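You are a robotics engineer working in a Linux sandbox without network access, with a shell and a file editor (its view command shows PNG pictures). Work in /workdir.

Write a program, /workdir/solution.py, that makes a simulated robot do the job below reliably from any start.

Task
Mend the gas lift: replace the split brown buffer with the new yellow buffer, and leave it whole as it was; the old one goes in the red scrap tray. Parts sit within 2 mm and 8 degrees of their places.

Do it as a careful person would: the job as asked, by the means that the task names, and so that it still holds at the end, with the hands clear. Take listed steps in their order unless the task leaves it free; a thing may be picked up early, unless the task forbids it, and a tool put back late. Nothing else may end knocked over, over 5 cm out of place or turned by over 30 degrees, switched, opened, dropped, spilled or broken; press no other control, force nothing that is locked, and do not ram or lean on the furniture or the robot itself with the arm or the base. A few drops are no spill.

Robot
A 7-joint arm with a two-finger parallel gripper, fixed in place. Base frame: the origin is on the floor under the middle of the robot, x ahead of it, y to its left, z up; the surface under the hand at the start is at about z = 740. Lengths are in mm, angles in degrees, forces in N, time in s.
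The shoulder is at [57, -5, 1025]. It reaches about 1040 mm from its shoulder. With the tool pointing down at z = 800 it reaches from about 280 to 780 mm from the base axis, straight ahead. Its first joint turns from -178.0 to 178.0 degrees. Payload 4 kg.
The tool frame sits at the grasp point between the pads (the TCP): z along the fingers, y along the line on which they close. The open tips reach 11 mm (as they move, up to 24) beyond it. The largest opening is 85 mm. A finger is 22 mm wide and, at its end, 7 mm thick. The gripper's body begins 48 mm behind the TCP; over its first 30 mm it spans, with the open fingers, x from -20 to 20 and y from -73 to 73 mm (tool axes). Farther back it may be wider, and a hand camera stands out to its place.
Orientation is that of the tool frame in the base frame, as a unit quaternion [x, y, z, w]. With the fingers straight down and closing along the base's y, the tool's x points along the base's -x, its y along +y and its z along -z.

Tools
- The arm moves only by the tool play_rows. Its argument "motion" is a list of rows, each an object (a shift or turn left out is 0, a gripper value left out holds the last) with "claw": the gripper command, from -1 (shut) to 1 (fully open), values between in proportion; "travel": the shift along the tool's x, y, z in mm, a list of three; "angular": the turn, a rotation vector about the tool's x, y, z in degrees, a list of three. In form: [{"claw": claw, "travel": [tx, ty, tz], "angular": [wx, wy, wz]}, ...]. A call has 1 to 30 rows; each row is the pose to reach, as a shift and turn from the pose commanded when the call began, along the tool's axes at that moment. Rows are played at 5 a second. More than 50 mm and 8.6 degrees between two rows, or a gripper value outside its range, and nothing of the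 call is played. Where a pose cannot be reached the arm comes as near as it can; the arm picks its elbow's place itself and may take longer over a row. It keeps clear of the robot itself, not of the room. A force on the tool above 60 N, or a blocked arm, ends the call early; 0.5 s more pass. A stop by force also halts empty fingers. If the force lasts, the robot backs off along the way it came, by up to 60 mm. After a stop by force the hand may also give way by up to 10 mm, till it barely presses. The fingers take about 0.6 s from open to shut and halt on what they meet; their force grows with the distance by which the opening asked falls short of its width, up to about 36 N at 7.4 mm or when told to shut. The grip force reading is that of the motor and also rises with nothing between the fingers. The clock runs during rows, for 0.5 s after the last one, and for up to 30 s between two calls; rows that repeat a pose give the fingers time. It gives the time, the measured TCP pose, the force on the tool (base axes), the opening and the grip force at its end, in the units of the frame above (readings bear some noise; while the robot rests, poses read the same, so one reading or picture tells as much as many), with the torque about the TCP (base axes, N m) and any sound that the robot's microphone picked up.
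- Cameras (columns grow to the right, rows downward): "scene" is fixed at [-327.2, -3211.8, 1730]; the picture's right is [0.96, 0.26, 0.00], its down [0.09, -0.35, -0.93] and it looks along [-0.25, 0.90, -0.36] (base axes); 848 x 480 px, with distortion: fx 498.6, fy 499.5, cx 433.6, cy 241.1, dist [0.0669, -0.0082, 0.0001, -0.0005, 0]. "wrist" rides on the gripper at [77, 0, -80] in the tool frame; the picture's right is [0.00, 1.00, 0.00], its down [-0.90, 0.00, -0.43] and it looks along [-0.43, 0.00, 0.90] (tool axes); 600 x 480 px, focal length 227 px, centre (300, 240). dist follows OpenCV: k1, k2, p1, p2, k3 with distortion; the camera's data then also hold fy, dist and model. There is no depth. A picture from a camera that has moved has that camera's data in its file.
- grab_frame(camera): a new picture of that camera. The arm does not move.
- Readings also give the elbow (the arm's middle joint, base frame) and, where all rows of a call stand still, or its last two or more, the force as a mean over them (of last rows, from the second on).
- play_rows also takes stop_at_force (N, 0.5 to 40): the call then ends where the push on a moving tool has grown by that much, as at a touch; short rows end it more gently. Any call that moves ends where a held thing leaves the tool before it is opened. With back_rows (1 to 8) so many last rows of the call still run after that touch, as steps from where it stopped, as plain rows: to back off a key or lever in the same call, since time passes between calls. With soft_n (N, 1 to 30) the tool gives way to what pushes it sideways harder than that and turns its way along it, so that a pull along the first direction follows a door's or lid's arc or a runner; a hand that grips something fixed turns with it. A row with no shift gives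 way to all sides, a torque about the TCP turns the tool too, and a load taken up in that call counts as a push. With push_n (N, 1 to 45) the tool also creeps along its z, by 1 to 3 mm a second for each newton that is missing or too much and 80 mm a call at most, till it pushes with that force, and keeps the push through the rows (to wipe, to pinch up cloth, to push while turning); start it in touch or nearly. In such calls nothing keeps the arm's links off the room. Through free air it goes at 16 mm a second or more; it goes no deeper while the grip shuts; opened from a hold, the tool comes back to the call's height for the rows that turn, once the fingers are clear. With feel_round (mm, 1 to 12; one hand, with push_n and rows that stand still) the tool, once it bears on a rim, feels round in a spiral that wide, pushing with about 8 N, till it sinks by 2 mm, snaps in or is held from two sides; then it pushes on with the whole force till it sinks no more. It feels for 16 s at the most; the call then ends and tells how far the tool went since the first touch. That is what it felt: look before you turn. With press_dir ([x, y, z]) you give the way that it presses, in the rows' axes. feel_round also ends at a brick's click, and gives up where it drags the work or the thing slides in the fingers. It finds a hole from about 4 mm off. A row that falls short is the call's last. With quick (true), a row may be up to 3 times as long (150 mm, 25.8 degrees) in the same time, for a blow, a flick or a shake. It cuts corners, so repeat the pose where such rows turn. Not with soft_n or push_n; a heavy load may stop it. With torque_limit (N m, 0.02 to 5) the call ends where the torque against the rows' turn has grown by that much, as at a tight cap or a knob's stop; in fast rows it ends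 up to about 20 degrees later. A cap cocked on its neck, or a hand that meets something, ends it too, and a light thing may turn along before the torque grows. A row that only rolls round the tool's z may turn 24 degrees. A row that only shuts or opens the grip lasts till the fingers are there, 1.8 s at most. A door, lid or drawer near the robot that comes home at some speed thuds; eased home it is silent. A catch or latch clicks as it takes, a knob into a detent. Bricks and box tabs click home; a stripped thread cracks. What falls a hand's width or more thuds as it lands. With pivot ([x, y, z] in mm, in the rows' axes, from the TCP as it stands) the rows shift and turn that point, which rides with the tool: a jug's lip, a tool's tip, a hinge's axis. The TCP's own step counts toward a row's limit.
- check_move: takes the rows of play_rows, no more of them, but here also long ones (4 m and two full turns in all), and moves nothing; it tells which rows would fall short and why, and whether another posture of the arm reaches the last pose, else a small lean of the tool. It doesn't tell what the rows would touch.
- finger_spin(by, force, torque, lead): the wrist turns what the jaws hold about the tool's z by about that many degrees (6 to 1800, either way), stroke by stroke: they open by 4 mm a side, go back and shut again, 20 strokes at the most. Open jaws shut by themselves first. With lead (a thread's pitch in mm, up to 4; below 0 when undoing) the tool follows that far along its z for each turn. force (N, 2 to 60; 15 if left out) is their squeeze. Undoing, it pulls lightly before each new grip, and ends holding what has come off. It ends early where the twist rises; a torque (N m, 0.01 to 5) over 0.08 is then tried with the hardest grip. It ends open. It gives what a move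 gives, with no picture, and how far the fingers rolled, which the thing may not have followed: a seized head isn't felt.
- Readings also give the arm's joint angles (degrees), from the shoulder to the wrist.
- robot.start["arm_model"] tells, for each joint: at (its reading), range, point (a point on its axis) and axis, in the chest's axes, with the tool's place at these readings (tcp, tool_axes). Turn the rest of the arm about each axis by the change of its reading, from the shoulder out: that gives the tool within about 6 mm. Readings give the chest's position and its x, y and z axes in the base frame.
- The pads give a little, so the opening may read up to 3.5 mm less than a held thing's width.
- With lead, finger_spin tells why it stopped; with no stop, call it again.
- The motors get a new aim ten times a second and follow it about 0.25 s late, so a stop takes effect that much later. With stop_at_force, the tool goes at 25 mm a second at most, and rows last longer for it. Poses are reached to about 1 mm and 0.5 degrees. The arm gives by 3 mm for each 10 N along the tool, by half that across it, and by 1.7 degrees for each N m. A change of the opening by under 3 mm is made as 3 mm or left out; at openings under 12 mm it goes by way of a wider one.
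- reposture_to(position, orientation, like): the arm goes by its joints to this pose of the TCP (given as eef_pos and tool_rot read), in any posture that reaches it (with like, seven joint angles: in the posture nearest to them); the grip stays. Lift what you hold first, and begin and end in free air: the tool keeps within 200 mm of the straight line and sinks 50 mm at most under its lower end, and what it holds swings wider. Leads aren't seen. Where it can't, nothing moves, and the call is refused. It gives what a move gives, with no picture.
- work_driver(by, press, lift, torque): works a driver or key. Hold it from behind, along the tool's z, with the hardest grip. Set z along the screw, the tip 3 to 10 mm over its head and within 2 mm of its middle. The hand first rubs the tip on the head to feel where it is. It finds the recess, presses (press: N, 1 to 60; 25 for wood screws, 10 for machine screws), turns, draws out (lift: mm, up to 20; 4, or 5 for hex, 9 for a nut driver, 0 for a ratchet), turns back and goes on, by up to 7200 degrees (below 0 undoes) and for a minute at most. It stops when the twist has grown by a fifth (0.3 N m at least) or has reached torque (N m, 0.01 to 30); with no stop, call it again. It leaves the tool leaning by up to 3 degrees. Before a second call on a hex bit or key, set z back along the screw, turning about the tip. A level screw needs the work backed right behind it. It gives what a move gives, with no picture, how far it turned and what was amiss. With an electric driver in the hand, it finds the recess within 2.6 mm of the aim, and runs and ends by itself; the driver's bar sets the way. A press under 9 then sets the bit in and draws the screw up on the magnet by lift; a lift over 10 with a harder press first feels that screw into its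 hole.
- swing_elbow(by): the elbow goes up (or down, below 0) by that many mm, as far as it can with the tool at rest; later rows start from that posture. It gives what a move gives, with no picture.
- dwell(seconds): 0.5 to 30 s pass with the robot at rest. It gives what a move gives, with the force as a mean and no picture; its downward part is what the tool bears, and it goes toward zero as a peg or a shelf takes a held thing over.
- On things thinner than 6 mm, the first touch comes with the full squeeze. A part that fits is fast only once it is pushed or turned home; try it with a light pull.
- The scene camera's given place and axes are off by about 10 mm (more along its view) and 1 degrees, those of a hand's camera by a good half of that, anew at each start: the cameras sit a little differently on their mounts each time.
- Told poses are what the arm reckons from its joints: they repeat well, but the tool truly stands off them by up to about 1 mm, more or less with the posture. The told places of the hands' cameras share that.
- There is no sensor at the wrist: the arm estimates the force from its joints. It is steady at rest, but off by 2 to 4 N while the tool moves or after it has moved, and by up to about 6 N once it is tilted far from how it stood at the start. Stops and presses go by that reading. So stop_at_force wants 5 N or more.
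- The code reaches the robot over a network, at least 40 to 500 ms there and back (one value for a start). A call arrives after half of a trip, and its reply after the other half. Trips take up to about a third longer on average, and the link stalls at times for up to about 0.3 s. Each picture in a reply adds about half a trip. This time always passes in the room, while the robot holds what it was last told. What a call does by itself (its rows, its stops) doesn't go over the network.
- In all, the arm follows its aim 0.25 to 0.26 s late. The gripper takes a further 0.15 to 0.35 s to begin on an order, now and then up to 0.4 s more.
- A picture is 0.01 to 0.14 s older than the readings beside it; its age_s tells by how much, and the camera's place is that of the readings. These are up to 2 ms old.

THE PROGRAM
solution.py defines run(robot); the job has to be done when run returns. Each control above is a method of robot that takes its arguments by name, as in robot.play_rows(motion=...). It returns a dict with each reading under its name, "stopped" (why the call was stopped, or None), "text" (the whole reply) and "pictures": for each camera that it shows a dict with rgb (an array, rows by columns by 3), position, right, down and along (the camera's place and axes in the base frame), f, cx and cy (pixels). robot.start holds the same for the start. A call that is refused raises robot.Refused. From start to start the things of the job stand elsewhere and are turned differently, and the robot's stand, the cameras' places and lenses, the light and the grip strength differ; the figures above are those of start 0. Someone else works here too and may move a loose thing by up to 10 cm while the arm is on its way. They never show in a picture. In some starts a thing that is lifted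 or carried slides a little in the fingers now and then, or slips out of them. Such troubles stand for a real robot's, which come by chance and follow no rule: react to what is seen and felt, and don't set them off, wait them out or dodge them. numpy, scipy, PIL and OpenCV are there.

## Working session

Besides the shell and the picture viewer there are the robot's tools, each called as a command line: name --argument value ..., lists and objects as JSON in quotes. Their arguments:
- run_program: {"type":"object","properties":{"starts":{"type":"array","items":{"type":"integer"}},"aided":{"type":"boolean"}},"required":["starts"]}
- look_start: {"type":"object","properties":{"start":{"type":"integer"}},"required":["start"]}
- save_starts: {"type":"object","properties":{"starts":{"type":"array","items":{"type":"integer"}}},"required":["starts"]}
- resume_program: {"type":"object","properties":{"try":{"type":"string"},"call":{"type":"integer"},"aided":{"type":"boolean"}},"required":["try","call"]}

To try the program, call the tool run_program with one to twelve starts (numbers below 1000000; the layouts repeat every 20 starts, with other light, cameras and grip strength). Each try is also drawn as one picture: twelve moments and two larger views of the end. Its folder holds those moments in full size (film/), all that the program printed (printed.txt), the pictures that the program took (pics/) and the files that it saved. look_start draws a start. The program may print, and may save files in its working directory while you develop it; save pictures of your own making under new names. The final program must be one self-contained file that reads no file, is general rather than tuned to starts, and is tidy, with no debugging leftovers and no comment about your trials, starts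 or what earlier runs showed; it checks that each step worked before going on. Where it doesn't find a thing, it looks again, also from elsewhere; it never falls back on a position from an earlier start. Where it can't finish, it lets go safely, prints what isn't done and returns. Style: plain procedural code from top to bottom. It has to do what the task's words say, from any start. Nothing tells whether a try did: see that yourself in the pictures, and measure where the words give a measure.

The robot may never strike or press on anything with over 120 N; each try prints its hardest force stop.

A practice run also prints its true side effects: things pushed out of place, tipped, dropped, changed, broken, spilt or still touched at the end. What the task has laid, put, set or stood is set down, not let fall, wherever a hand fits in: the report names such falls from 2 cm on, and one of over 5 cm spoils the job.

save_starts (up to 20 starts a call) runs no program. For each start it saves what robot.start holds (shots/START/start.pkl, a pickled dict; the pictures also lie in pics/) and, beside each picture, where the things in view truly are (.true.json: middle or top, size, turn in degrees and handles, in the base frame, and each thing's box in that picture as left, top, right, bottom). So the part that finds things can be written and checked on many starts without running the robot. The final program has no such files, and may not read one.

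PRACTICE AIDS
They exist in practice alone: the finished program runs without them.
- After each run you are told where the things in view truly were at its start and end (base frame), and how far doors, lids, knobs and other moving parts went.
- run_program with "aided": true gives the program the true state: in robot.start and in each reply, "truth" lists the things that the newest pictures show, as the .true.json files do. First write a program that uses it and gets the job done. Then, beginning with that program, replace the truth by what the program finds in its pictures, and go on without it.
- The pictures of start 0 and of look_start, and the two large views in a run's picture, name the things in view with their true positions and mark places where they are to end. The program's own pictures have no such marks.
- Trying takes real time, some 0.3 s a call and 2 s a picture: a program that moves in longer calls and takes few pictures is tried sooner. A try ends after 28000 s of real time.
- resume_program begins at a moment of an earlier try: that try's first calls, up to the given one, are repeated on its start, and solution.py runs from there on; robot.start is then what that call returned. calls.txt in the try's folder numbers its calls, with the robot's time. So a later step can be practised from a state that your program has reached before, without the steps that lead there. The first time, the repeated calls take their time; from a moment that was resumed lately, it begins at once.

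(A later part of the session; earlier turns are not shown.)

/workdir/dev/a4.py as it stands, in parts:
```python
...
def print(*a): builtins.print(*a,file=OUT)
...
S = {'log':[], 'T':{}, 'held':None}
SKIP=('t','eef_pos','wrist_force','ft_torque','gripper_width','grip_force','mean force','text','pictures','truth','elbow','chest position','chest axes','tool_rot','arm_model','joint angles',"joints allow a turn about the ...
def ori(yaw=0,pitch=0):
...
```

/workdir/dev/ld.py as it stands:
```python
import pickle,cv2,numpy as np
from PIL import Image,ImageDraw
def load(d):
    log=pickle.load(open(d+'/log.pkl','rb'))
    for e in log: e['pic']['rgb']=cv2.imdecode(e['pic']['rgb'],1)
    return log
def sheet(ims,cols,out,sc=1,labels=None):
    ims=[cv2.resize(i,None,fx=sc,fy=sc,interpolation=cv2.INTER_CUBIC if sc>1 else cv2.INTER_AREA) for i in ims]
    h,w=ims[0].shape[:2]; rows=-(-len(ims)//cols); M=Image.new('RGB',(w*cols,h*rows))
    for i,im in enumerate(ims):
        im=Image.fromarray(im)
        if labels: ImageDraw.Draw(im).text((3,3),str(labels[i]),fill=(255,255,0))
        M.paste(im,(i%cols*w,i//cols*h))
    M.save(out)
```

View /tmp/a.png

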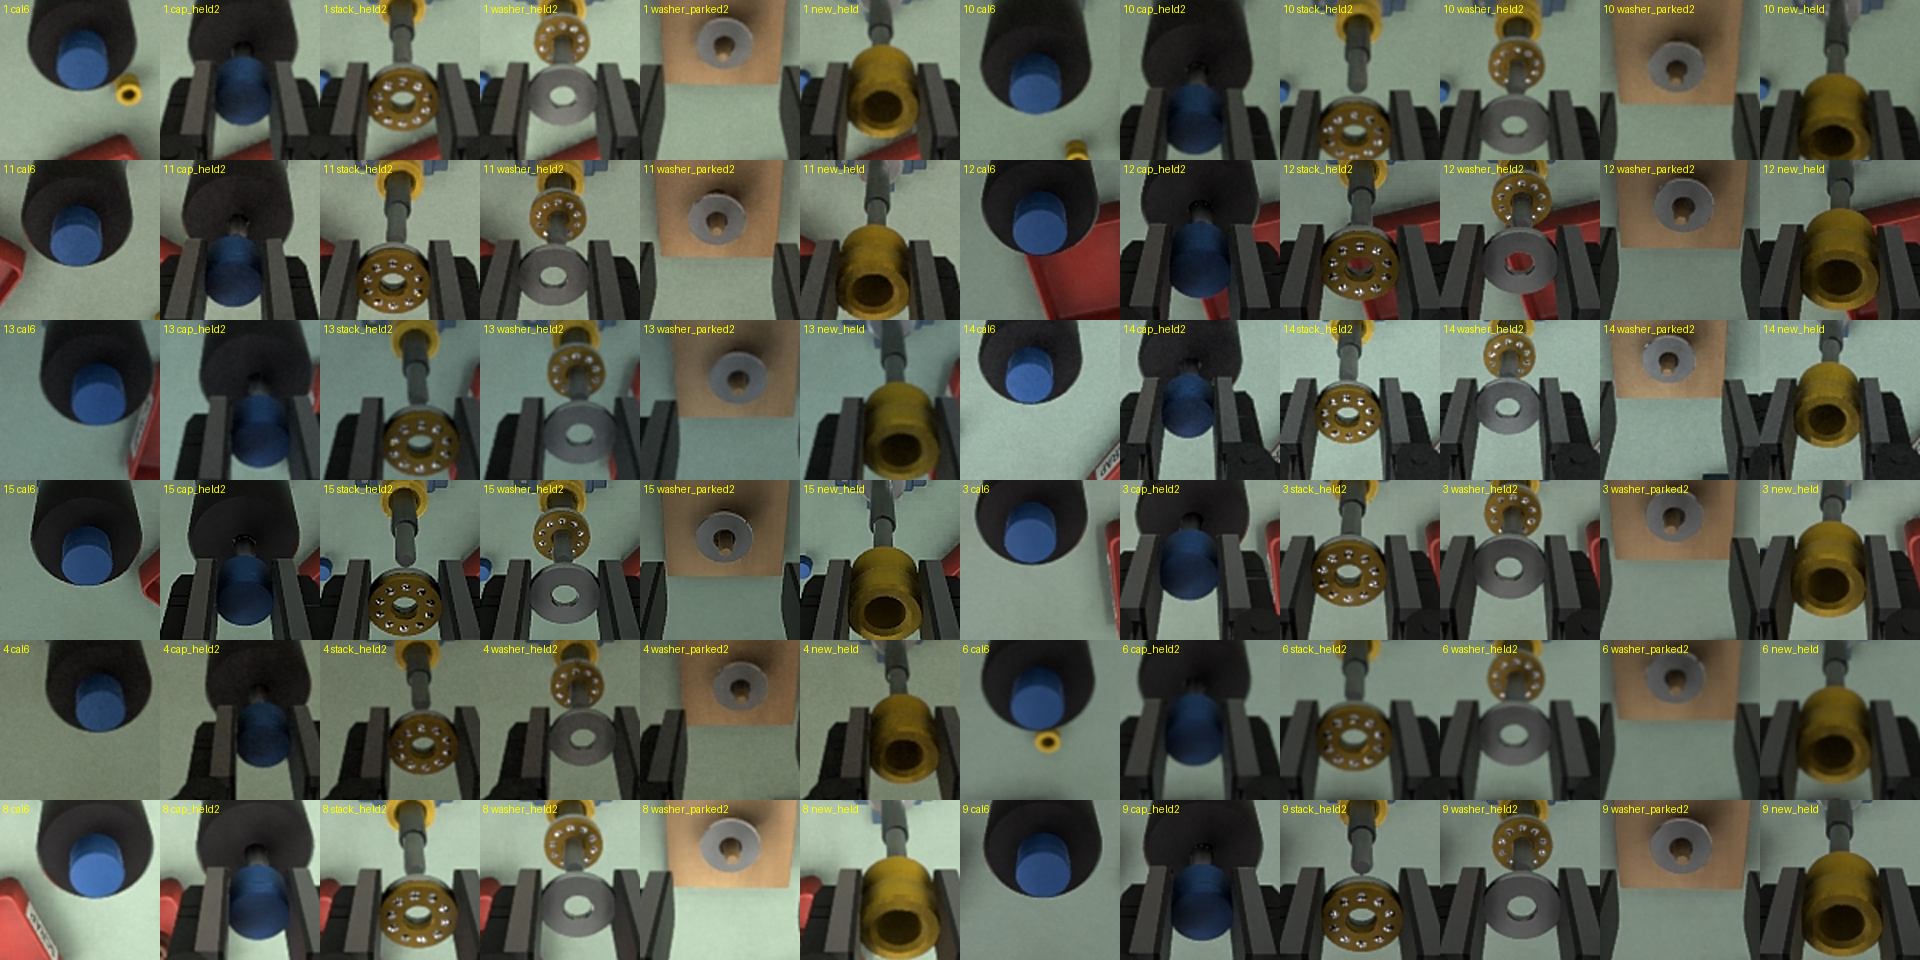

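```bash
cd /workdir; cat > dev/vis.py <<'E'
import cv2
import numpy as np
from scipy.ndimage import map_coordinates
from scipy.optimize import least_squares
from scipy.spatial.transform import Rotation as Rot

state = {'mount': np.zeros(6), 'table colour': np.ones(3)}
BLUE, YELLOW, WARM, DARK = (-1, 0, 1), (.6, .4, -1), (1, -1, 0), (-.3, -.4, -.3)

def turn(rotvec):
    return Rot.from_rotvec(rotvec, degrees=True).as_matrix()

def make_view(picture, tcp):
    axes = np.array([picture['right'], picture['down'], picture['along']], float).T
    rgb = picture['rgb'].astype(np.float32) / state['table colour']
    return dict(rgb=rgb, axes=Rot.from_matrix(axes).as_matrix(), place=np.array(picture['position'], float),
                f=picture['f'], middle=np.array([picture['cx'], picture['cy']], float), tcp=np.array(tcp, float))

def camera(view, mount=None):
    mount = state['mount'] if mount is None else mount
    return view['place'] + view['axes'] @ mount[:3], view['axes'] @ turn(mount[3:])

def project(view, points, mount=None):
    place, axes = camera(view, mount)
    local = (np.asarray(points, float) - place) @ axes
    return view['f'] * local[..., :2] / np.maximum(local[..., 2:], 1) + view['middle']

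def on_plane(view, pixels, z):
    place, axes = camera(view)
    flat = (np.asarray(pixels, float) - view['middle']) / view['f']
    rays = flat @ axes[:, :2].T + axes[:, 2]
    return place + rays * (z - place[2]) / np.minimum(rays[..., 2:], -1e-3)

def sample(view, pixels):
    where = [pixels[..., 1], pixels[..., 0]]
    return np.stack([map_coordinates(view['rgb'][..., k], where, order=1, mode='nearest') for k in range(3)], -1)

def cylinder(diameter, *heights):
    a = np.linspace(0, 2 * np.pi, 48, endpoint=False)
    return np.array([[diameter / 2 * np.cos(t), diameter / 2 * np.sin(t), z] for z in heights for t in a])

def box(length, width, *heights):
    return np.array([[x * length / 2, y * width / 2, z] for x in (-1, 1) for y in (-1, 1) for z in heights])

def posed(points, pose):
    return points @ turn(pose[3:]).T + pose[:3]

def outline(view, points, pose):
    pixels = project(view, posed(points, pose))
    hull = cv2.convexHull(pixels.astype(np.float32), returnPoints=False).ravel()
    hull = np.append(hull, hull[0])
    sides = np.diff(pixels[hull], axis=0)
    lengths = np.linalg.norm(sides, axis=1) + 1e-9
    run = np.append(0, np.cumsum(lengths))
    at = (np.arange(90) + .5) / 90 * run[-1]
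    side = np.searchsorted(run, at) - 1
    share = ((at - run[side]) / lengths[side])[:, None]
    samples = points[hull[side]] * (1 - share) + points[hull[side + 1]] * share
    normals = sides[side, ::-1] * [1, -1] / lengths[side, None]
    return samples, normals

def step(view, pixels, normals, colour):
    inner, outer = sample(view, pixels - normals), sample(view, pixels + normals)
    change = (inner - outer) / (np.mean(inner + outer, -1, keepdims=True) / 2 + .35)
    if colour is None:
        return np.linalg.norm(change, axis=-1) / 1.7
    return change @ colour

def edges(view, model, pose, reach):
    rows = []
    for points, colour in model:
        samples, normals = outline(view, points, pose)
        pixels = project(view, posed(samples, pose))
        offsets = np.arange(-reach, reach + .1, .25)
        line = pixels[:, None] + offsets[:, None] * normals[:, None]
        inner, outer = sample(view, line - normals[:, None]), sample(view, line + normals[:, None])
        change = (inner - outer) / (np.mean(inner + outer, (1, 2), keepdims=True) / 2 + .35)
        strength = np.linalg.norm(change, axis=-1) / 1.7 if colour is None else change @ colour
        peak = np.argmax(strength * np.exp(-(offsets / reach) ** 2 / 2), axis=1)
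        best = strength[np.arange(len(peak)), peak]
        near = (np.abs(offsets - offsets[peak, None]) <= 1.5) * np.maximum(strength - .7 * best[:, None], 1e-9)
        found = pixels + normals * ((near @ offsets) / near.sum(1))[:, None]
        weight = np.clip(best / .15, 0, 1) * (np.abs(offsets[peak]) < reach - .2)
        weight *= np.all((pixels > 3) & (pixels < np.array(view['rgb'].shape[1::-1]) - 4), axis=1)
        rows.append((samples, normals, found, weight))
    return [np.concatenate(column) for column in zip(*rows)]

def misfit(view, seen, pose, mount=None):
    samples, normals, found, weight = seen
    return np.sum((project(view, posed(samples, pose), mount) - found) * normals, axis=1)

def search(view, model, pose, shifts):
    score = 0
    for points, colour in model:
        samples, normals = outline(view, points, pose)
        pixels = project(view, posed(samples, pose) + shifts[:, None])
        score = score + np.tanh(step(view, pixels, normals, colour) / .2).mean(1)
    return pose + np.append(shifts[np.argmax(score)], [0, 0, 0])

def fit(view, model, pose, spread, reaches=(4, 2.5, 2)):
    guess, pose, spread = np.array(pose, float), np.array(pose, float), np.array(spread, float)
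    free = spread > 0
    for reach in reaches:
        seen = edges(view, model, pose, reach)
        def residuals(values):
            pose[free] = values
            return np.append(misfit(view, seen, pose) * seen[3], (values - guess[free]) / spread[free] / 2)
        pose[free] = least_squares(residuals, pose[free], loss='cauchy', f_scale=reach / 5, max_nfev=15).x
    return pose, np.mean(seen[3] * (np.abs(misfit(view, seen, pose)) < .8))

CAP = [(cylinder(19, 0, -14), BLUE)]

def blobs(view, test, least):
    rgb = cv2.GaussianBlur(view['rgb'], (0, 0), .8) + .03
    mask = test(np.log(rgb[..., 0] / rgb[..., 1]), np.log(rgb[..., 2] / rgb[..., 1]), rgb.mean(-1))
    count, labels, stats, _ = cv2.connectedComponentsWithStats(mask.astype(np.uint8))
    return [np.argwhere(labels == k)[:, ::-1] for k in range(1, count) if stats[k, cv2.CC_STAT_AREA] >= least]

def calibrate(views, poses, top):
    pose = np.append(np.mean(poses, 0)[:2], [top, 0, 0, 0])
    for reach in (2.5, 2, 2):
        seen = [edges(v, CAP, p, reach) for v, p in zip(views, poses)]
        def residuals(x):
            pose[:2] = x[6:8]
            return np.concatenate([(misfit(v, s, pose, x[:6]) + x[8]) * s[3] / 4 for v, s in zip(views, seen)] + [x[:3] / 20, x[3:6] / 2])
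        res = least_squares(residuals, np.concatenate([state['mount'], pose[:2], [0]]), loss='soft_l1', f_scale=.15)
        state['mount'] = res.x[:6]; pose[:2] = res.x[6:8]
        poses = [pose] * len(views)
    return pose, res.x[8], [round(float(np.sqrt(np.average((misfit(v, s, pose)+res.x[8]) ** 2, weights=s[3]))),2) for v, s in zip(views, seen)]
E
cat > /tmp/t1.py <<'E'
import sys,glob,pickle; sys.path.insert(0,'dev')
from ld import *
from vis import *
np.set_printoptions(precision=2,suppress=True,linewidth=200)
C={}
for d in sorted(glob.glob('runs/014_start*')):
    log={e['tag']:e for e in load(d)}
    state['mount']=np.zeros(6); state['table colour']=np.median(log['survey2']['pic']['rgb'][:270,150:450].reshape(-1,3),0).astype(np.float32)
    T={o['name']:o for o in log['cal6']['truth']}; L=np.array(T['retaining cap']['centre'])
    V=[make_view(log[f'cal{k}']['pic'],log[f'cal{k}']['p']) for k in range(7)]
    P=[]
    for v in V:
        g=np.array([[x,y,0] for x in np.arange(-14,14.1,1) for y in np.arange(-14,14.1,1)])
        p=search(v,CAP,np.array([L[0],L[1],927,0,0,0.]),g)
        p,q=fit(v,CAP,p,[5,5,8,0,0,0]); P.append(p)
    pose,b,rms=calibrate(V,P,927)
    print(d[9:],state['mount'],'err',pose[:2]-L[:2],'bias %.2f'%b,rms)
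    print('     per view',np.array([fit(v,CAP,pose,[5,5,0,0,0,0])[0][:2]-pose[:2] for v in V]).ravel())
    C[d]=(state['mount'].copy(),state['table colour'],pose)
pickle.dump(C,open('/tmp/cal.pkl','wb'))
E
time python3 /tmp/t1.py
```

```text
start1 [-1.96  3.13 -1.18 -0.36  0.51 -0.84] err [ 1.05 -1.09] bias -0.04 [0.22, 0.29, 0.36, 0.21, 0.3, 0.21, 0.29]
     per view [-0.07  0.06  0.09 -0.07  0.04 -0.04 -0.06 -0.02  0.01  0.11  0.06  0.03 -0.01 -0.04]
start10 [ 1.39 -5.32  1.03 -0.25  0.19 -0.38] err [-0.76 -0.67] bias -0.17 [0.34, 0.22, 0.4, 0.31, 0.29, 0.24, 0.37]
     per view [-0.09  0.15  0.08 -0.07 -0.32 -0.15 -0.06 -0.02 -0.04  0.07  0.01  0.06  0.04  0.05]
start11 [ 3.67  0.38  1.53  0.62 -0.69 -0.64] err [ 0.05 -1.69] bias -0.18 [0.22, 0.31, 0.4, 0.27, 0.31, 0.23, 0.34]
     per view [ 0.   -0.02 -0.09  0.05  0.03 -0.25 -0.15  0.14  0.14  0.13  0.09  0.01 -0.15 -0.2 ]
start12 [ 0.39  4.06  8.54 -0.13 -0.1  -0.75] err [1.18 0.73] bias -0.10 [0.22, 0.28, 0.24, 0.24, 0.26, 0.15, 0.34]
     per view [-0.03  0.02  0.09  0.11 -0.03 -0.05  0.15 -0.01 -0.02 -0.    0.    0.04 -0.11 -0.12]
start13 [-5.06 -0.03  4.82  0.14 -0.45 -0.06] err [-0.26 -1.53] bias -0.05 [0.3, 0.32, 0.37, 0.25, 0.35, 0.27, 0.33]
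     per view [ 0.01  0.01  0.06 -0.12 -0.05 -0.05 -0.09 -0.04 -0.02  0.11  0.03  0.02  0.06 -0.02]
start14 [  4.57   2.56 -11.07  -0.89   0.08   0.38] err [-0.06  1.84] bias -0.10 [0.18, 0.28, 0.28, 0.24, 0.24, 0.19, 0.27]
     per view [-0.07 -0.08  0.1   0.13  0.05  0.08  0.13 -0.1  -0.06  0.02 -0.01  0.04 -0.   -0.2 ]
start15 [-1.61 -1.64  1.17 -0.11  0.16 -0.63] err [-0.87 -0.01] bias -0.27 [0.14, 0.19, 0.22, 0.18, 0.22, 0.16, 0.27]
     per view [-0.   -0.01  0.07 -0.01 -0.13  0.02  0.04 -0.08 -0.02  0.07  0.04  0.03  0.01 -0.16]
start3 [ 4.76 10.61  2.64  0.32 -0.44  0.13] err [-0.44 -0.71] bias -0.06 [0.17, 0.26, 0.24, 0.18, 0.32, 0.2, 0.37]
     per view [ 0.01  0.04  0.05 -0.17 -0.11 -0.06  0.03 -0.05 -0.13  0.02 -0.05  0.08  0.26  0.13]
start4 [-7.25  0.21 -6.77 -0.79 -0.2   0.37] err [-1.07 -0.33] bias -0.12 [0.27, 0.26, 0.49, 0.27, 0.29, 0.24, 0.41]
     per view [ 0.08  0.13 -0.   -0.02 -0.19 -0.24  0.02  0.08  0.04  0.    0.01 -0.05 -0.1   0.33]
start6 [ 2.6   5.89  3.91  0.27 -0.23 -0.17] err [1.07 0.46] bias 0.04 [0.29, 0.41, 0.43, 0.2, 0.31, 0.21, 0.36]
     per view [ 0.05 -0.11 -0.07  0.06  0.13  0.07 -0.03  0.06  0.02 -0.03 -0.05  0.01  0.05 -0.07]
start8 [-6.12  2.66  9.05 -0.21  0.38 -0.44] err [ 0.55 -1.73] bias -0.17 [0.24, 0.35, 0.36, 0.22, 0.32, 0.25, 0.4]
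     per view [-0.08 -0.12 -0.    0.17  0.03 -0.01  0.08  0.05 -0.02 -0.01 -0.09  0.07  0.06 -0.27]
start9 [-0.98  5.71 10.35  0.69  0.25 -0.36] err [-0.7   1.09] bias -0.02 [0.2, 0.46, 0.39, 0.3, 0.4, 0.25, 0.27]
     per view [ 0.1  -0.01 -0.25  0.01 -0.25 -0.22 -0.12  0.17  0.18  0.11  0.13 -0.06 -0.09  0.1 ]
real	0m9.760s
user	0m9.077s
sys	0m0.273s
```

```bash
cd /workdir; cat > dev/ov.py <<'E'
import cv2,numpy as np
def overlay(M,view,model,pose,half=40,sc=5,gain=130,draw=True,centre=None):
    c=np.round(M.project(view,pose[:3]) if centre is None else centre).astype(int)
    im=np.clip(view['rgb']*gain,0,255).astype(np.uint8)
    im=cv2.copyMakeBorder(im,300,300,300,300,cv2.BORDER_CONSTANT)
    c=np.clip(c,-200,680)
    im=im[c[1]-half+300:c[1]+half+300,c[0]-half+300:c[0]+half+300]
    im=cv2.resize(im,None,fx=sc,fy=sc,interpolation=cv2.INTER_CUBIC)
    if draw:
        for part in model:
            s,n=M.outline(view,part[0],pose)[:2]
            for p in M.project(view,M.posed(s,pose))[::2]:
                q=(p-c+half+.5)*sc-.5
                cv2.circle(im,(int(round(q[0])),int(round(q[1]))),1,(255,0,255),-1)
    return im
E
cat > /tmp/t2.py <<'E'
import sys,glob,pickle; sys.path.insert(0,'dev')
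from ld import *
from vis import *
import vis; from ov import overlay
np.set_printoptions(precision=1,suppress=True,linewidth=200)
C=pickle.load(open('/tmp/cal.pkl','rb'))
ims=[];lab=[]
for d in ['runs/014_start15','runs/014_start14']:
    log={e['tag']:e for e in load(d)}
    state['mount'],state['table colour'],L=C[d]
    for t in ('cap_held2','stack_held2','washer_held2','new_held','old_held','tube_held2','stack','washer_on','stack_parked2','washer_parked2','board_empty','side'):
        e=log[t]; v=make_view(e['pic'],e['p'])
        z={'stack':-50,'washer_on':-50,'stack_parked2':-50,'washer_parked2':-50,'board_empty':-55,'side':0,'tube_held2':20}.get(t,-15)
        p=np.append(v['tcp']+[0,0,z],[0,0,0]) if t!='side' else np.array([L[0],L[1],902,0,0,0])
        ims.append(overlay(vis,v,[],p,half=32,sc=5,gain=170)); lab.append(t)
sheet(ims,6,'/tmp/a.png',1,lab)
E
time python3 /tmp/t2.py
```

```text
real	0m2.455s
user	0m2.371s
sys	0m0.140s
```

View /tmp/a.png

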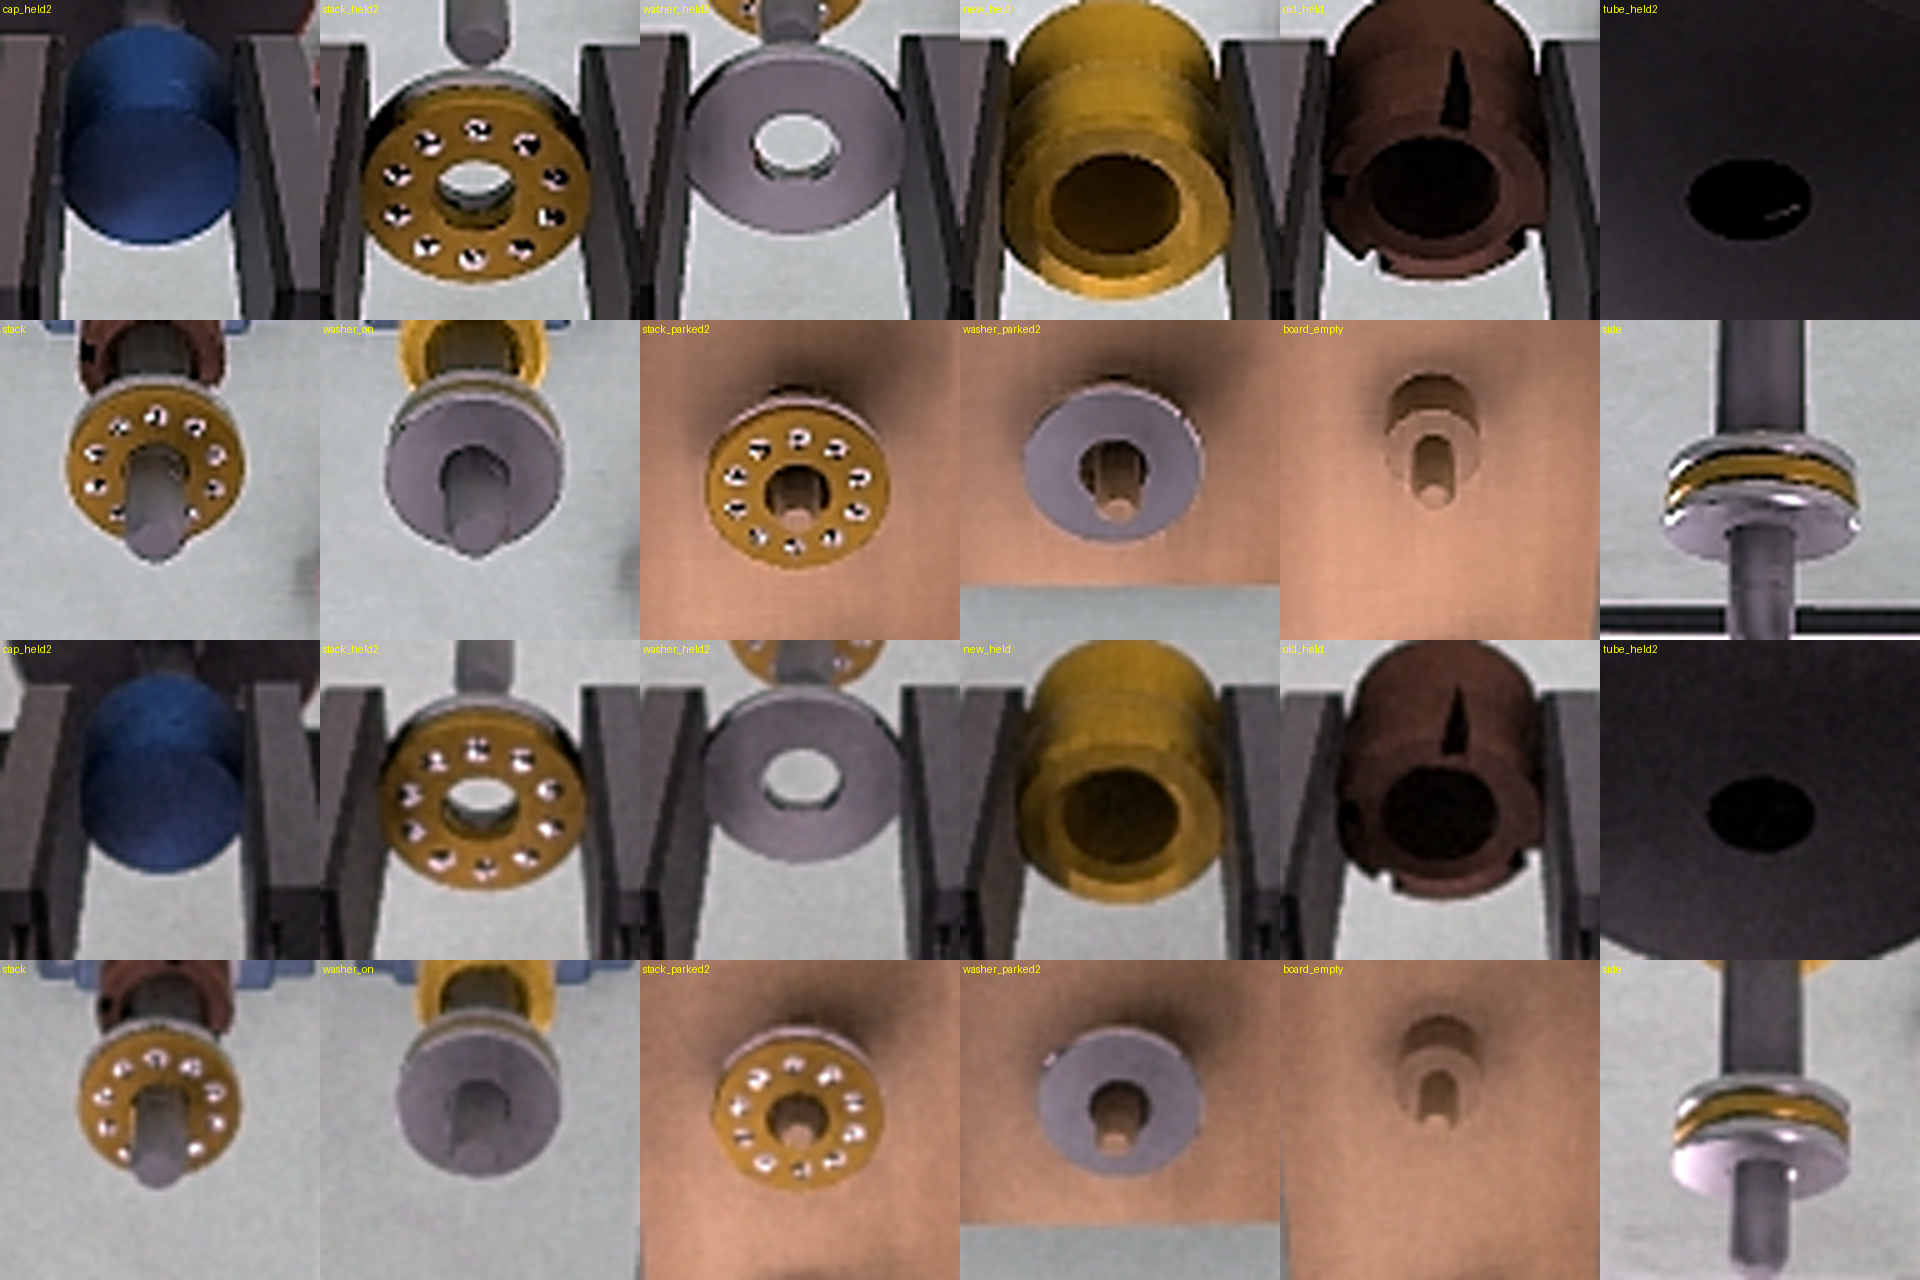

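```bash
cd /workdir; cat >> dev/vis.py <<'E'

def neg(c): return tuple(-np.array(c))
def grid(*ranges):
    return np.stack(np.meshgrid(*ranges, indexing='ij'), -1).reshape(-1, 3).astype(float)
BUFFER_SHAPE = np.vstack([cylinder(21, 0, -22), cylinder(24, -2, -20)])
NEW = [(BUFFER_SHAPE, YELLOW), (cylinder(13.5, 0), DARK)]
OLD = [(BUFFER_SHAPE, WARM), (cylinder(13.5, 0), DARK)]
WASHER = [(cylinder(24, 0, -2.5), None), (cylinder(9, 0), None)]
STACK = [(cylinder(24, 0, -4), YELLOW), (cylinder(9, 0), neg(YELLOW))]
TUBE = [(cylinder(50, 0, -120), DARK), (cylinder(10, 0), DARK)]
E
cat > /tmp/t3.py <<'E'
import sys,glob,pickle; sys.path.insert(0,'dev')
from ld import *
from vis import *
import vis; from ov import overlay
np.set_printoptions(precision=1,suppress=True,linewidth=200,floatmode='fixed')
C=pickle.load(open('/tmp/cal.pkl','rb'))
ims=[];lab=[]
K=[('cap_held2',CAP,'retaining cap',7,-12),('stack_held',STACK,'ball cage',2,-12.5),('stack_held2',STACK,'ball cage',2,-12),('washer_held2',WASHER,'bearing washer',1.25,-15.5),('new_held',NEW,'yellow buffer',11,-8),('old_held',OLD,'split brown buffer',11,-10),('tube_held2',TUBE,'outer tube',60,23)]
R={k[0]:[] for k in K}
for d in C:
    log={e['tag']:e for e in load(d)}
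    state['mount'],state['table colour'],L=C[d]
    Lt=np.array([o['centre'] for o in log['cal6']['truth'] if o['name']=='outer tube'][0]); off=np.append(L[:2]-Lt[:2],0)
    for t,M,name,dz,z0 in K:
        e=log[t]; v=make_view(e['pic'],e['p'])
        p=np.append(v['tcp']+[0,0,z0],[0,0,0])
        p=search(v,M,p,grid([0],np.arange(-5,5.1,.7),np.arange(-12,12.1,1)))
        p,q=fit(v,M,p,[1,5,8,0,0,0],(3,2,2))
        T=[np.array(o['centre'])+[0,0,dz]+off for o in e['truth'] if o['name']==name]
        T=min(T,key=lambda c:np.linalg.norm(c-p[:3])) if T else np.full(3,np.nan)
        R[t].append(np.concatenate([p[:3]-v['tcp'],p[:3]-T,[q*10]]))
        if d[-2:] in ('15','14','t6','t4'): ims.append(overlay(vis,v,M,p,half=32 if 'tube' not in t else 128,sc=4 if 'tube' not in t else 1,gain=170)); lab.append(t)
for t in R:
    a=np.array(R[t]); print(t); print(a[:,[0,1,2,4,5,6]].T); 
sheet(ims,7,'/tmp/a.png',1,lab)
E
time python3 /tmp/t3.py
```

```text
cap_held2
[[  0.8  -0.8   0.0   1.2   0.1  -0.1  -1.2   0.1  -0.7   1.1   0.5  -0.7]
 [ -2.1  -3.5  -4.8  -1.2  -4.7  -1.4  -1.9  -2.2  -3.6  -1.4  -4.1  -1.2]
 [-14.8 -16.0 -15.8 -13.0 -15.6 -15.5 -14.7 -14.9 -16.7 -15.6 -15.7 -14.4]
 [ -1.9  -2.9  -3.3  -2.1  -2.0  -2.7  -1.7  -2.2  -3.6  -1.9  -2.8  -2.0]
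 [ -2.8  -3.3  -4.6  -1.4  -3.6  -3.5  -2.7  -2.8  -4.9  -3.5  -4.0  -2.2]
 [  6.9   7.6   6.6   6.9   8.3   8.2   6.6   7.4   7.4   7.8   7.5   6.5]]
stack_held
[[  1.0  -0.8   0.2   1.2  -0.0   0.1  -0.8  -0.5  -0.8   1.3   0.3  -0.6]
 [ -3.4 -13.9  -6.2  -3.9  -4.1  -2.1  -5.4  -4.1  -3.5  -5.0  -6.5  -3.8]
 [-16.3 -28.3 -17.2 -18.5 -17.6 -17.4 -18.8 -16.9 -18.1 -19.6 -18.0 -16.6]
 [ -2.1 -13.2  -4.1  -4.3  -3.1  -3.5  -5.1  -3.2  -3.5  -5.5  -4.1  -5.2]
 [ -4.1 -15.4  -5.1  -5.4  -4.2  -5.1  -5.4  -4.7  -4.2  -6.6  -6.5  -5.3]
 [  6.4   7.0   6.9   6.9   5.6   6.2   6.2   6.6   6.1   5.6   6.0   6.5]]
stack_held2
[[  1.6  -1.2   0.2   1.2  -0.1  -0.1  -0.4  -0.0  -0.8   0.7   1.1  -0.8]
 [ -5.3 -14.3  -6.4  -2.3  -5.5  -1.9  -6.6  -5.2  -3.6  -6.7 -12.4  -4.8]
 [-18.9 -27.1 -16.1 -16.3 -15.3 -16.6 -16.6 -17.4 -15.7 -23.8 -24.3 -15.3]
 [ -4.6 -12.7  -5.2  -4.6  -3.4  -3.4  -5.3  -4.6  -2.7  -7.6  -9.0  -5.4]
 [ -6.7 -14.7  -5.6  -4.8  -4.7  -4.6  -5.5  -6.4  -4.4 -12.0 -13.1  -5.3]
 [  5.8   7.1   6.7   7.7   6.2   6.8   7.0   6.5   6.6   6.1   5.8   6.5]]
washer_held2
[[  1.2  -2.1   0.1   1.3  -0.1  -0.1  -0.6  -0.1  -0.8   0.9   0.2  -0.6]
 [ -3.1  -2.9  -4.2  -1.0  -3.6   0.6  -1.5  -1.1  -2.3  -1.5  -4.0  -0.9]
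 [-18.8 -19.7 -18.4 -17.5 -18.6 -18.3 -18.7 -16.7 -18.8 -18.9 -18.2 -17.1]
 [ -2.0  -2.3  -1.9  -1.9  -1.4  -1.6  -1.5  -1.0  -2.4  -2.0  -1.6  -2.7]
 [ -2.8  -2.2  -2.4  -1.8  -2.4  -1.9  -1.9  -2.2  -2.8  -3.2  -1.9  -2.3]
 [  6.8   6.6   6.5   7.0   6.4   7.0   6.7   6.4   6.9   6.8   6.3   6.3]]
new_held
[[  0.2  -1.1  -0.1   0.7   0.1  -0.3  -0.8  -0.0  -0.9   0.3   0.2  -0.6]
 [  2.0   0.3  -4.3   3.1  -4.4  -0.3  -2.7  -3.3  -3.4   1.8  -4.6  -0.9]
 [ -6.0  -6.4 -12.2  -5.4 -12.7 -12.6 -11.3 -11.4 -11.8  -4.2 -10.7 -10.6]
 [  2.1   1.2  -2.2   2.6  -2.9  -2.6  -2.2  -2.4  -2.5   2.8  -2.8  -2.0]
 [  4.1   1.2  -4.4   2.9  -4.1  -4.7  -3.9  -3.4  -4.9   3.6  -4.2  -3.2]
 [  4.6   4.1   7.1   4.2   6.6   7.1   7.0   6.9   7.3   4.4   6.8   6.5]]
old_held
[[  0.9  -1.1  -0.0   1.3  -0.0  -0.2  -0.8  -0.2  -1.1   0.6   0.2  -0.7]
 [ -4.8  -4.8  -6.1  -1.3  -3.6  -1.7  -4.1  -3.5  -3.7  -2.3  -4.9  -2.6]
 [-17.1 -16.3 -15.6 -13.3 -15.4 -15.1 -15.3 -14.1 -26.7 -14.9 -14.8 -13.7]
 [ -3.6  -3.9  -3.8  -2.4  -3.3  -4.0  -4.1  -2.9  -3.7  -3.2  -3.0  -3.0]
 [ -6.1  -6.4  -5.9  -4.0  -4.9  -5.8  -6.0  -4.0  -6.2  -4.7  -4.8  -4.5]
 [  6.2   5.6   5.4   5.9   5.5   6.4   6.0   5.7   6.0   6.2   6.0   5.6]]
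tube_held2
[[ 1.3 -0.6 -0.4  0.6  0.1 -0.2 -0.8 -0.3 -0.5  0.6  0.8 -0.4]
 [-1.6 -1.8 -8.4  0.1 -8.8 -5.3 -6.4 -6.1 -3.2  0.1 -8.2 -6.7]
 [21.3 20.7 18.3 20.5 18.8 16.9 18.8 17.5 21.8 22.3 18.7 19.5]
 [-0.8 -1.3 -6.8 -1.9 -6.7 -7.6 -6.9 -5.9 -2.6 -0.6 -7.6 -7.6]
 [-1.0 -1.4 -4.2 -2.7 -3.7 -6.1 -4.9 -4.9 -1.7  0.1 -4.9 -4.4]
 [ 4.2  4.7  5.7  3.3  6.0  5.6  6.0  5.9  4.4  3.9  5.2  5.7]]
real	0m8.695s
user	0m8.724s
sys	0m0.118s
```

View /tmp/a.png

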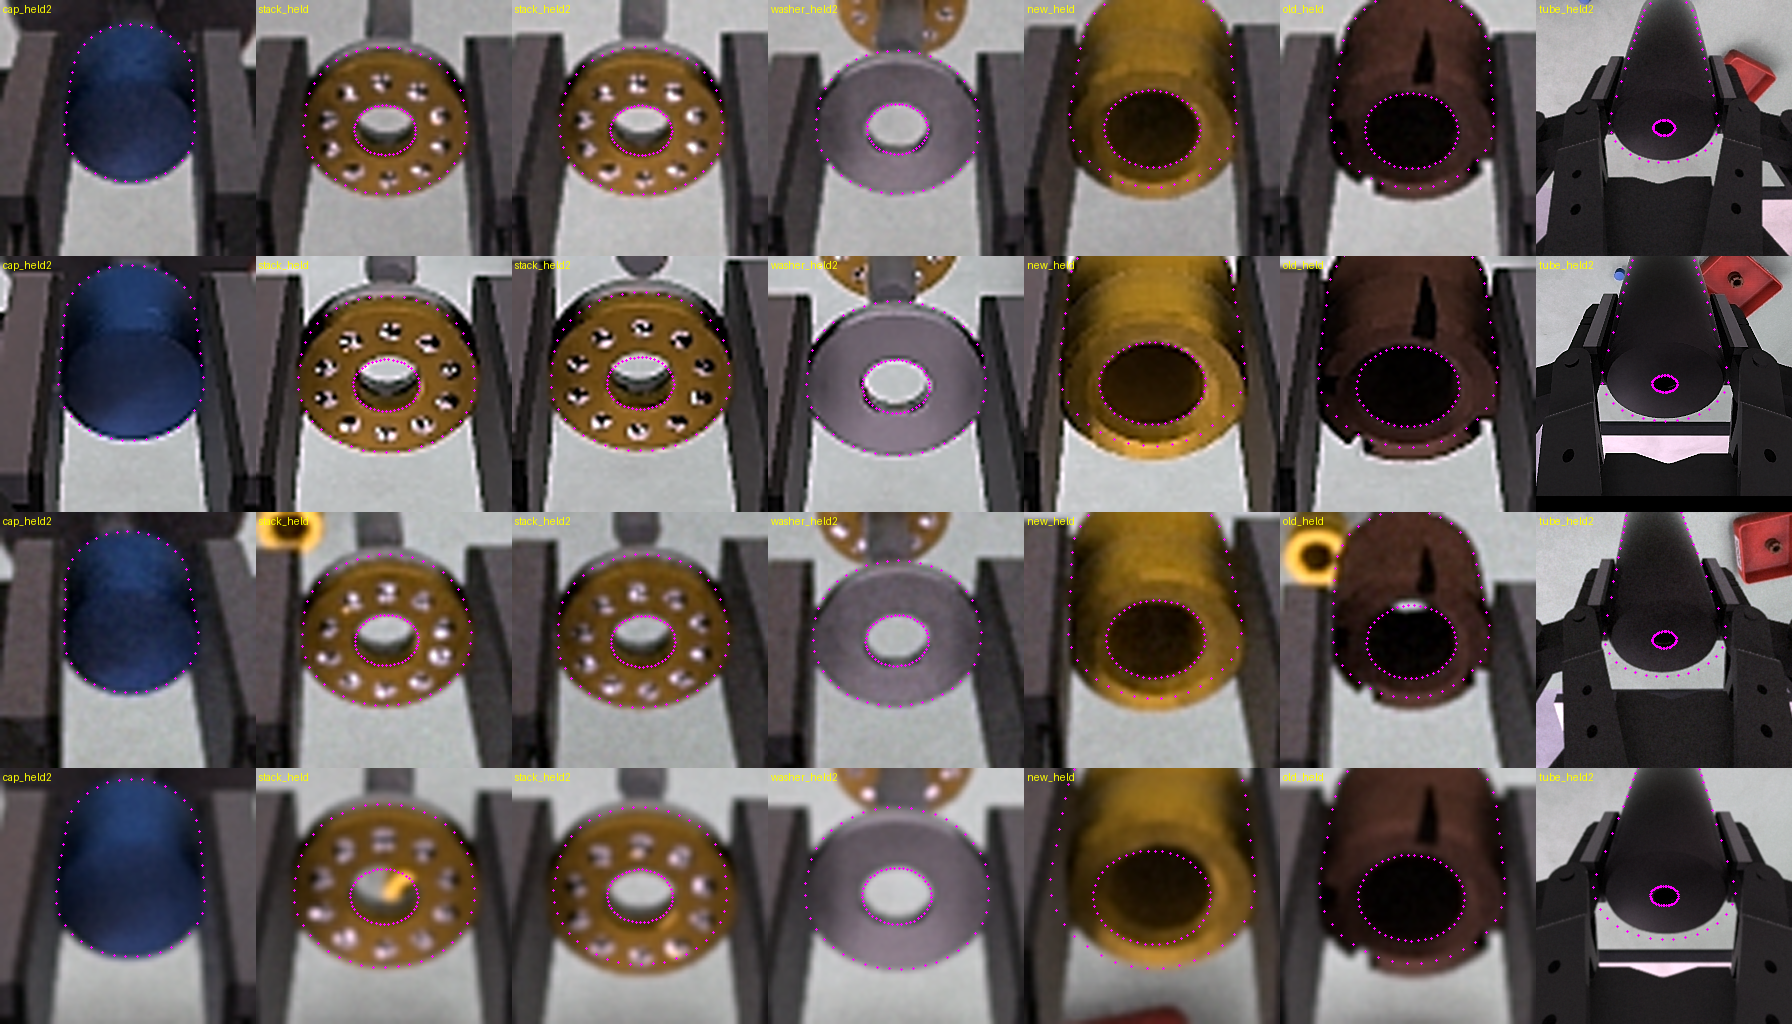

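```bash
cd /workdir; cat > /tmp/t4.py <<'E'
import sys,glob,re,ast,numpy as np,pickle
np.set_printoptions(precision=2,suppress=True,linewidth=200)
for d in sorted(glob.glob('runs/014_start*')):
    X=[]
    for l in open(d+'/log.txt'):
        m=re.match(r'(\w+) ([\d.]+) (\[.*?\]) F (\[.*?\]) w ([\d.]+) g ([\d.]+) (.*)',l)
        if not m: continue
        tag,t,p,F,w,g,rest=m.groups(); h=re.search(r'\[\(.*\)\]',rest); h=ast.literal_eval(h.group()) if h else []
        J=ast.literal_eval(rest[rest.index('J [')+2:])
        h=[x for x in h if abs(x[1][0])<3 and abs(x[1][1])<4 and x[1][2]>-60]
        if float(g)>10 and h and tag=='move' and abs(J[6]+J[0]-90)<25: X.append(h[0][1][0])
    print(d,len(X),np.mean(X).round(2),np.std(X).round(2))
E
python3 /tmp/t4.py; sed -n 1,14p runs/014_start1/log.txt | cut -c1-200; python3 - <<'E'
import sys; sys.path.insert(0,'/workdir/dev')
from ld import *
from scipy.spatial.transform import Rotation as Rot
np.set_printoptions(precision=2,suppress=True,linewidth=200)
for e in load('/workdir/runs/014_start1')[3:12]:
    R=Rot.from_quat(e['q']).as_matrix(); p=e['pic']
    print(e['tag'],e['p'],e['q'],R.T@(p['position']-e['p']),R.T@p['along'],R.T@p['right'],p['age_s'])
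E
```

```text
runs/014_start1 34 -0.06 0.34
runs/014_start10 33 -0.06 0.33
runs/014_start11 36 -0.07 0.29
runs/014_start12 31 -0.1 0.29
runs/014_start13 32 -0.31 0.34
runs/014_start14 33 0.07 0.26
runs/014_start15 32 -0.14 0.28
runs/014_start3 31 0.18 0.31
runs/014_start4 31 0.05 0.33
runs/014_start6 34 -0.18 0.36
runs/014_start8 37 -0.26 0.34
runs/014_start9 31 0.05 0.35
repost 12.7 [560.0, -59.9, 1069.9] F [0.4, 0.4, -0.3] w 85.2 g 0.0    J [-8.6, 26.9, -2.8, 67.0, 1.3, 86.1, 96.1]
move 15.1 [559.7, 120.1, 1070.4] F [-0.1, 1.8, -1.4] w 85.2 g 0.2    J [11.4, 28.6, -3.9, 64.2, 2.1, 87.4, 75.1]
move 17.4 [540.3, 280.0, 1070.3] F [1.0, 1.5, 0.8] w 85.2 g 0.0    J [27.7, 35.4, -5.7, 52.7, 3.6, 92.1, 57.8]
move 20.3 [556.1, 181.2, 999.9] F [0.0, 1.8, 0.2] w 85.2 g 0.0    J [16.6, 32.2, -5.9, 71.3, 3.3, 76.7, 67.7]
move 23.2 [536.1, 150.4, 964.8] F [-0.6, -0.4, -0.4] w 85.2 g 0.1    J [6.3, 30.8, -18.0, 82.0, 9.9, 68.5, 119.6]
move 27.7 [576.1, 150.5, 964.9] F [-0.4, 0.0, -1.4] w 85.2 g 0.2    J [21.4, 34.6, 9.2, 73.6, -5.2, 72.3, 22.7]
move 30.6 [556.0, 150.5, 965.0] F [0.1, 1.0, -1.6] w 85.2 g 0.0    J [29.4, 32.6, 21.6, 78.6, -12.1, 71.0, -27.4]
move 34.5 [521.0, 125.5, 965.0] F [0.1, 1.1, -2.6] w 85.2 g 0.1    J [20.7, 26.7, 8.5, 87.2, -4.0, 66.3, 28.2]
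move 37.4 [585.7, 124.7, 959.2] F [0.4, 0.8, 1.0] w 85.2 g 0.1    J [11.2, 35.4, -3.8, 73.1, 2.5, 71.7, 74.9]
move 39.2 [555.6, 150.1, 960.0] F [0.0, 1.6, -1.8] w 85.2 g 0.1    J [14.1, 32.3, -4.4, 78.6, 2.5, 69.2, 71.3]
spots [410 370] [480  20]
== cap off
move 41.5 [556.0, 149.6, 939.0] F [-0.2, 1.1, -1.6] w 39.6 g 0.1   [('ng cap', [0.0, 0.4, -19.0], 0)] J [14.0, 33.6, -4.4, 80.4, 2.7, 66.2, 71.2]
grip0 43.2 [555.9, 149.6, 939.1] F [-0.4, 1.1, -1.4] w 18.8 g 22.6   [('ng cap', [0.1, 0.4, -19.1], 0)] J [14.0, 33.6, -4.4, 80.4, 2.7, 66.2, 71.2]
cal0 [556.1, 181.2, 999.9] [0.707, 0.708, -0.001, 0.001] [ 76.27   0.71 -79.82] [-0.43  0.    0.9 ] [-0.  1. -0.] 0.02
cal1 [536.1, 150.4, 964.8] [0.299, 0.954, 0.001, 0.002] [ 75.76   0.63 -80.04] [-0.43 -0.    0.9 ] [-0.  1. -0.] 0.021
cal2 [576.1, 150.5, 964.9] [0.954, 0.3, 0.0, 0.002] [ 77.49   0.44 -79.89] [-0.43  0.    0.9 ] [ 0.  1. -0.] 0.028
cal3 [556.0, 150.5, 965.0] [0.984, -0.177, 0.0, 0.0] [ 77.38  -0.5  -80.1 ] [-0.43  0.    0.9 ] [0. 1. 0.] 0.031
cal4 [521.0, 125.5, 965.0] [0.941, 0.34, 0.001, 0.001] [ 77.14   0.91 -79.61] [-0.43  0.    0.9 ] [-0.  1. -0.] 0.034
cal5 [585.7, 124.7, 959.2] [0.707, 0.707, -0.002, 0.001] [ 76.26   0.99 -80.33] [-0.43  0.    0.9 ] [-0.  1. -0.] 0.045
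cal6 [555.6, 150.1, 960.0] [0.707, 0.707, 0.001, 0.001] [ 75.8    1.33 -80.4 ] [-0.43 -0.    0.9 ] [-0.  1.  0.] 0.02
cap_grip [555.9, 149.6, 939.1] [0.707, 0.707, -0.001, -0.001] [ 76.6    0.87 -79.8 ] [-0.43  0.    0.9 ] [-0.  1. -0.] 0.032
cap_held [556.3, 150.1, 957.4] [0.707, 0.707, -0.001, -0.001] [ 76.2    0.77 -79.6 ] [-0.43  0.    0.9 ] [-0.  1. -0.] 0.03
```

```bash
cd /workdir; python3 - <<'E'
import sys,pickle,glob; sys.path.insert(0,'/workdir/dev')
from ld import *
from scipy.spatial.transform import Rotation as Rot
np.set_printoptions(precision=2,suppress=True,linewidth=200)
for s in (0,1,3,4,6,8,9,11,14):
    e=pickle.load(open(f'shots/{s}/start.pkl','rb')); p=e['pictures']['wrist']
    R=Rot.from_quat(e['tool_rot']).as_matrix()
    print(s,e['eef_pos'],R.T@(p['position']-e['eef_pos']),(p['position']-e['eef_pos']))
for s in (1,11,14):
  print(s,np.array([e['pic']['position']-e['p']-Rot.from_quat(e['q']).as_matrix()@[77,0,-80] for e in load(f'/workdir/runs/014_start{s}')[::3]]).T)
E
```

```text
0 [427.4, -307.7, 1112.4] [ 76.9   -1.31 -79.9 ] [-76.9  -1.   79.9]
1 [313.9, -206.8, 1196.8] [ 76.    -0.65 -79.5 ] [-76.   -0.5  79.5]
3 [371.7, -58.8, 1203.1] [ 79.9   -0.94 -78.6 ] [-79.9  -1.1  78.6]
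4 [351.8, -133.4, 1188.8] [ 77.8  -0.4 -79.5] [-77.8  -0.4  79.5]
6 [376.6, 19.2, 1142.2] [ 76.08   0.1  -80.  ] [-76.4   0.1  79.7]
8 [278.6, 253.2, 1112.7] [ 77.   -1.4 -79.6] [-77.   -1.4  79.6]
9 [342.9, 154.5, 1170.9] [ 77.1   1.6 -79.9] [-77.1   1.6  79.9]
11 [354.0, -128.0, 1207.9] [ 77.36  -1.1  -79.65] [-77.2  -1.1  79.8]
14 [344.3, -151.7, 1194.5] [ 76.8   1.3 -79.8] [-76.8   1.3  79.8]
1 [[ 0.61  0.71  0.53  1.33  0.33  0.58  0.79  0.64  0.63  0.74  0.93  0.47  0.22  0.61  0.41  1.12  0.74]
 [-0.7  -0.73  0.33 -1.2  -1.2  -0.69 -0.29 -0.79 -0.6  -0.39 -0.5  -0.7  -1.39 -1.1  -0.82 -0.51 -0.5 ]
 [-0.2  -0.18  0.1   0.4  -0.8  -0.21 -0.11 -0.21 -0.2  -0.61 -0.4  -0.21 -0.81 -0.5   0.04  0.01 -0.5 ]]
11 [[-0.32 -0.09 -0.26 -0.51 -0.23 -0.11 -0.31 -0.31 -0.31 -0.11  0.29 -0.31 -0.81 -0.71 -0.38 -0.23 -0.02]
 [-0.97 -1.2  -0.31 -0.64 -1.34 -0.99 -0.89 -0.89 -0.89 -1.09 -1.19 -1.09 -1.19 -1.39 -0.59 -0.71 -0.57]
 [-0.22 -0.3  -0.1  -0.07 -0.17 -0.01 -0.21 -0.21 -0.21 -0.41 -0.21 -0.01 -0.61 -0.51 -0.22  0.01  0.08]]
14 [[-0.19 -0.4  -0.01  0.21  0.61  0.19  0.19 -0.01  0.19  0.29 -0.02 -0.1   0.1   0.3   0.05 -0.11  0.36]
 [ 1.39  1.59  1.1   0.87  1.27  1.41  1.01  1.21  1.01  0.71  1.55  1.3   0.97  1.1   1.52  0.96  1.01]
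 [-0.79 -0.59  0.63 -0.28  0.32 -0.21 -0.11 -0.21 -0.11 -0.31  0.63 -0.4  -0.08 -0.1  -0.66 -0.27  0.19]]
```

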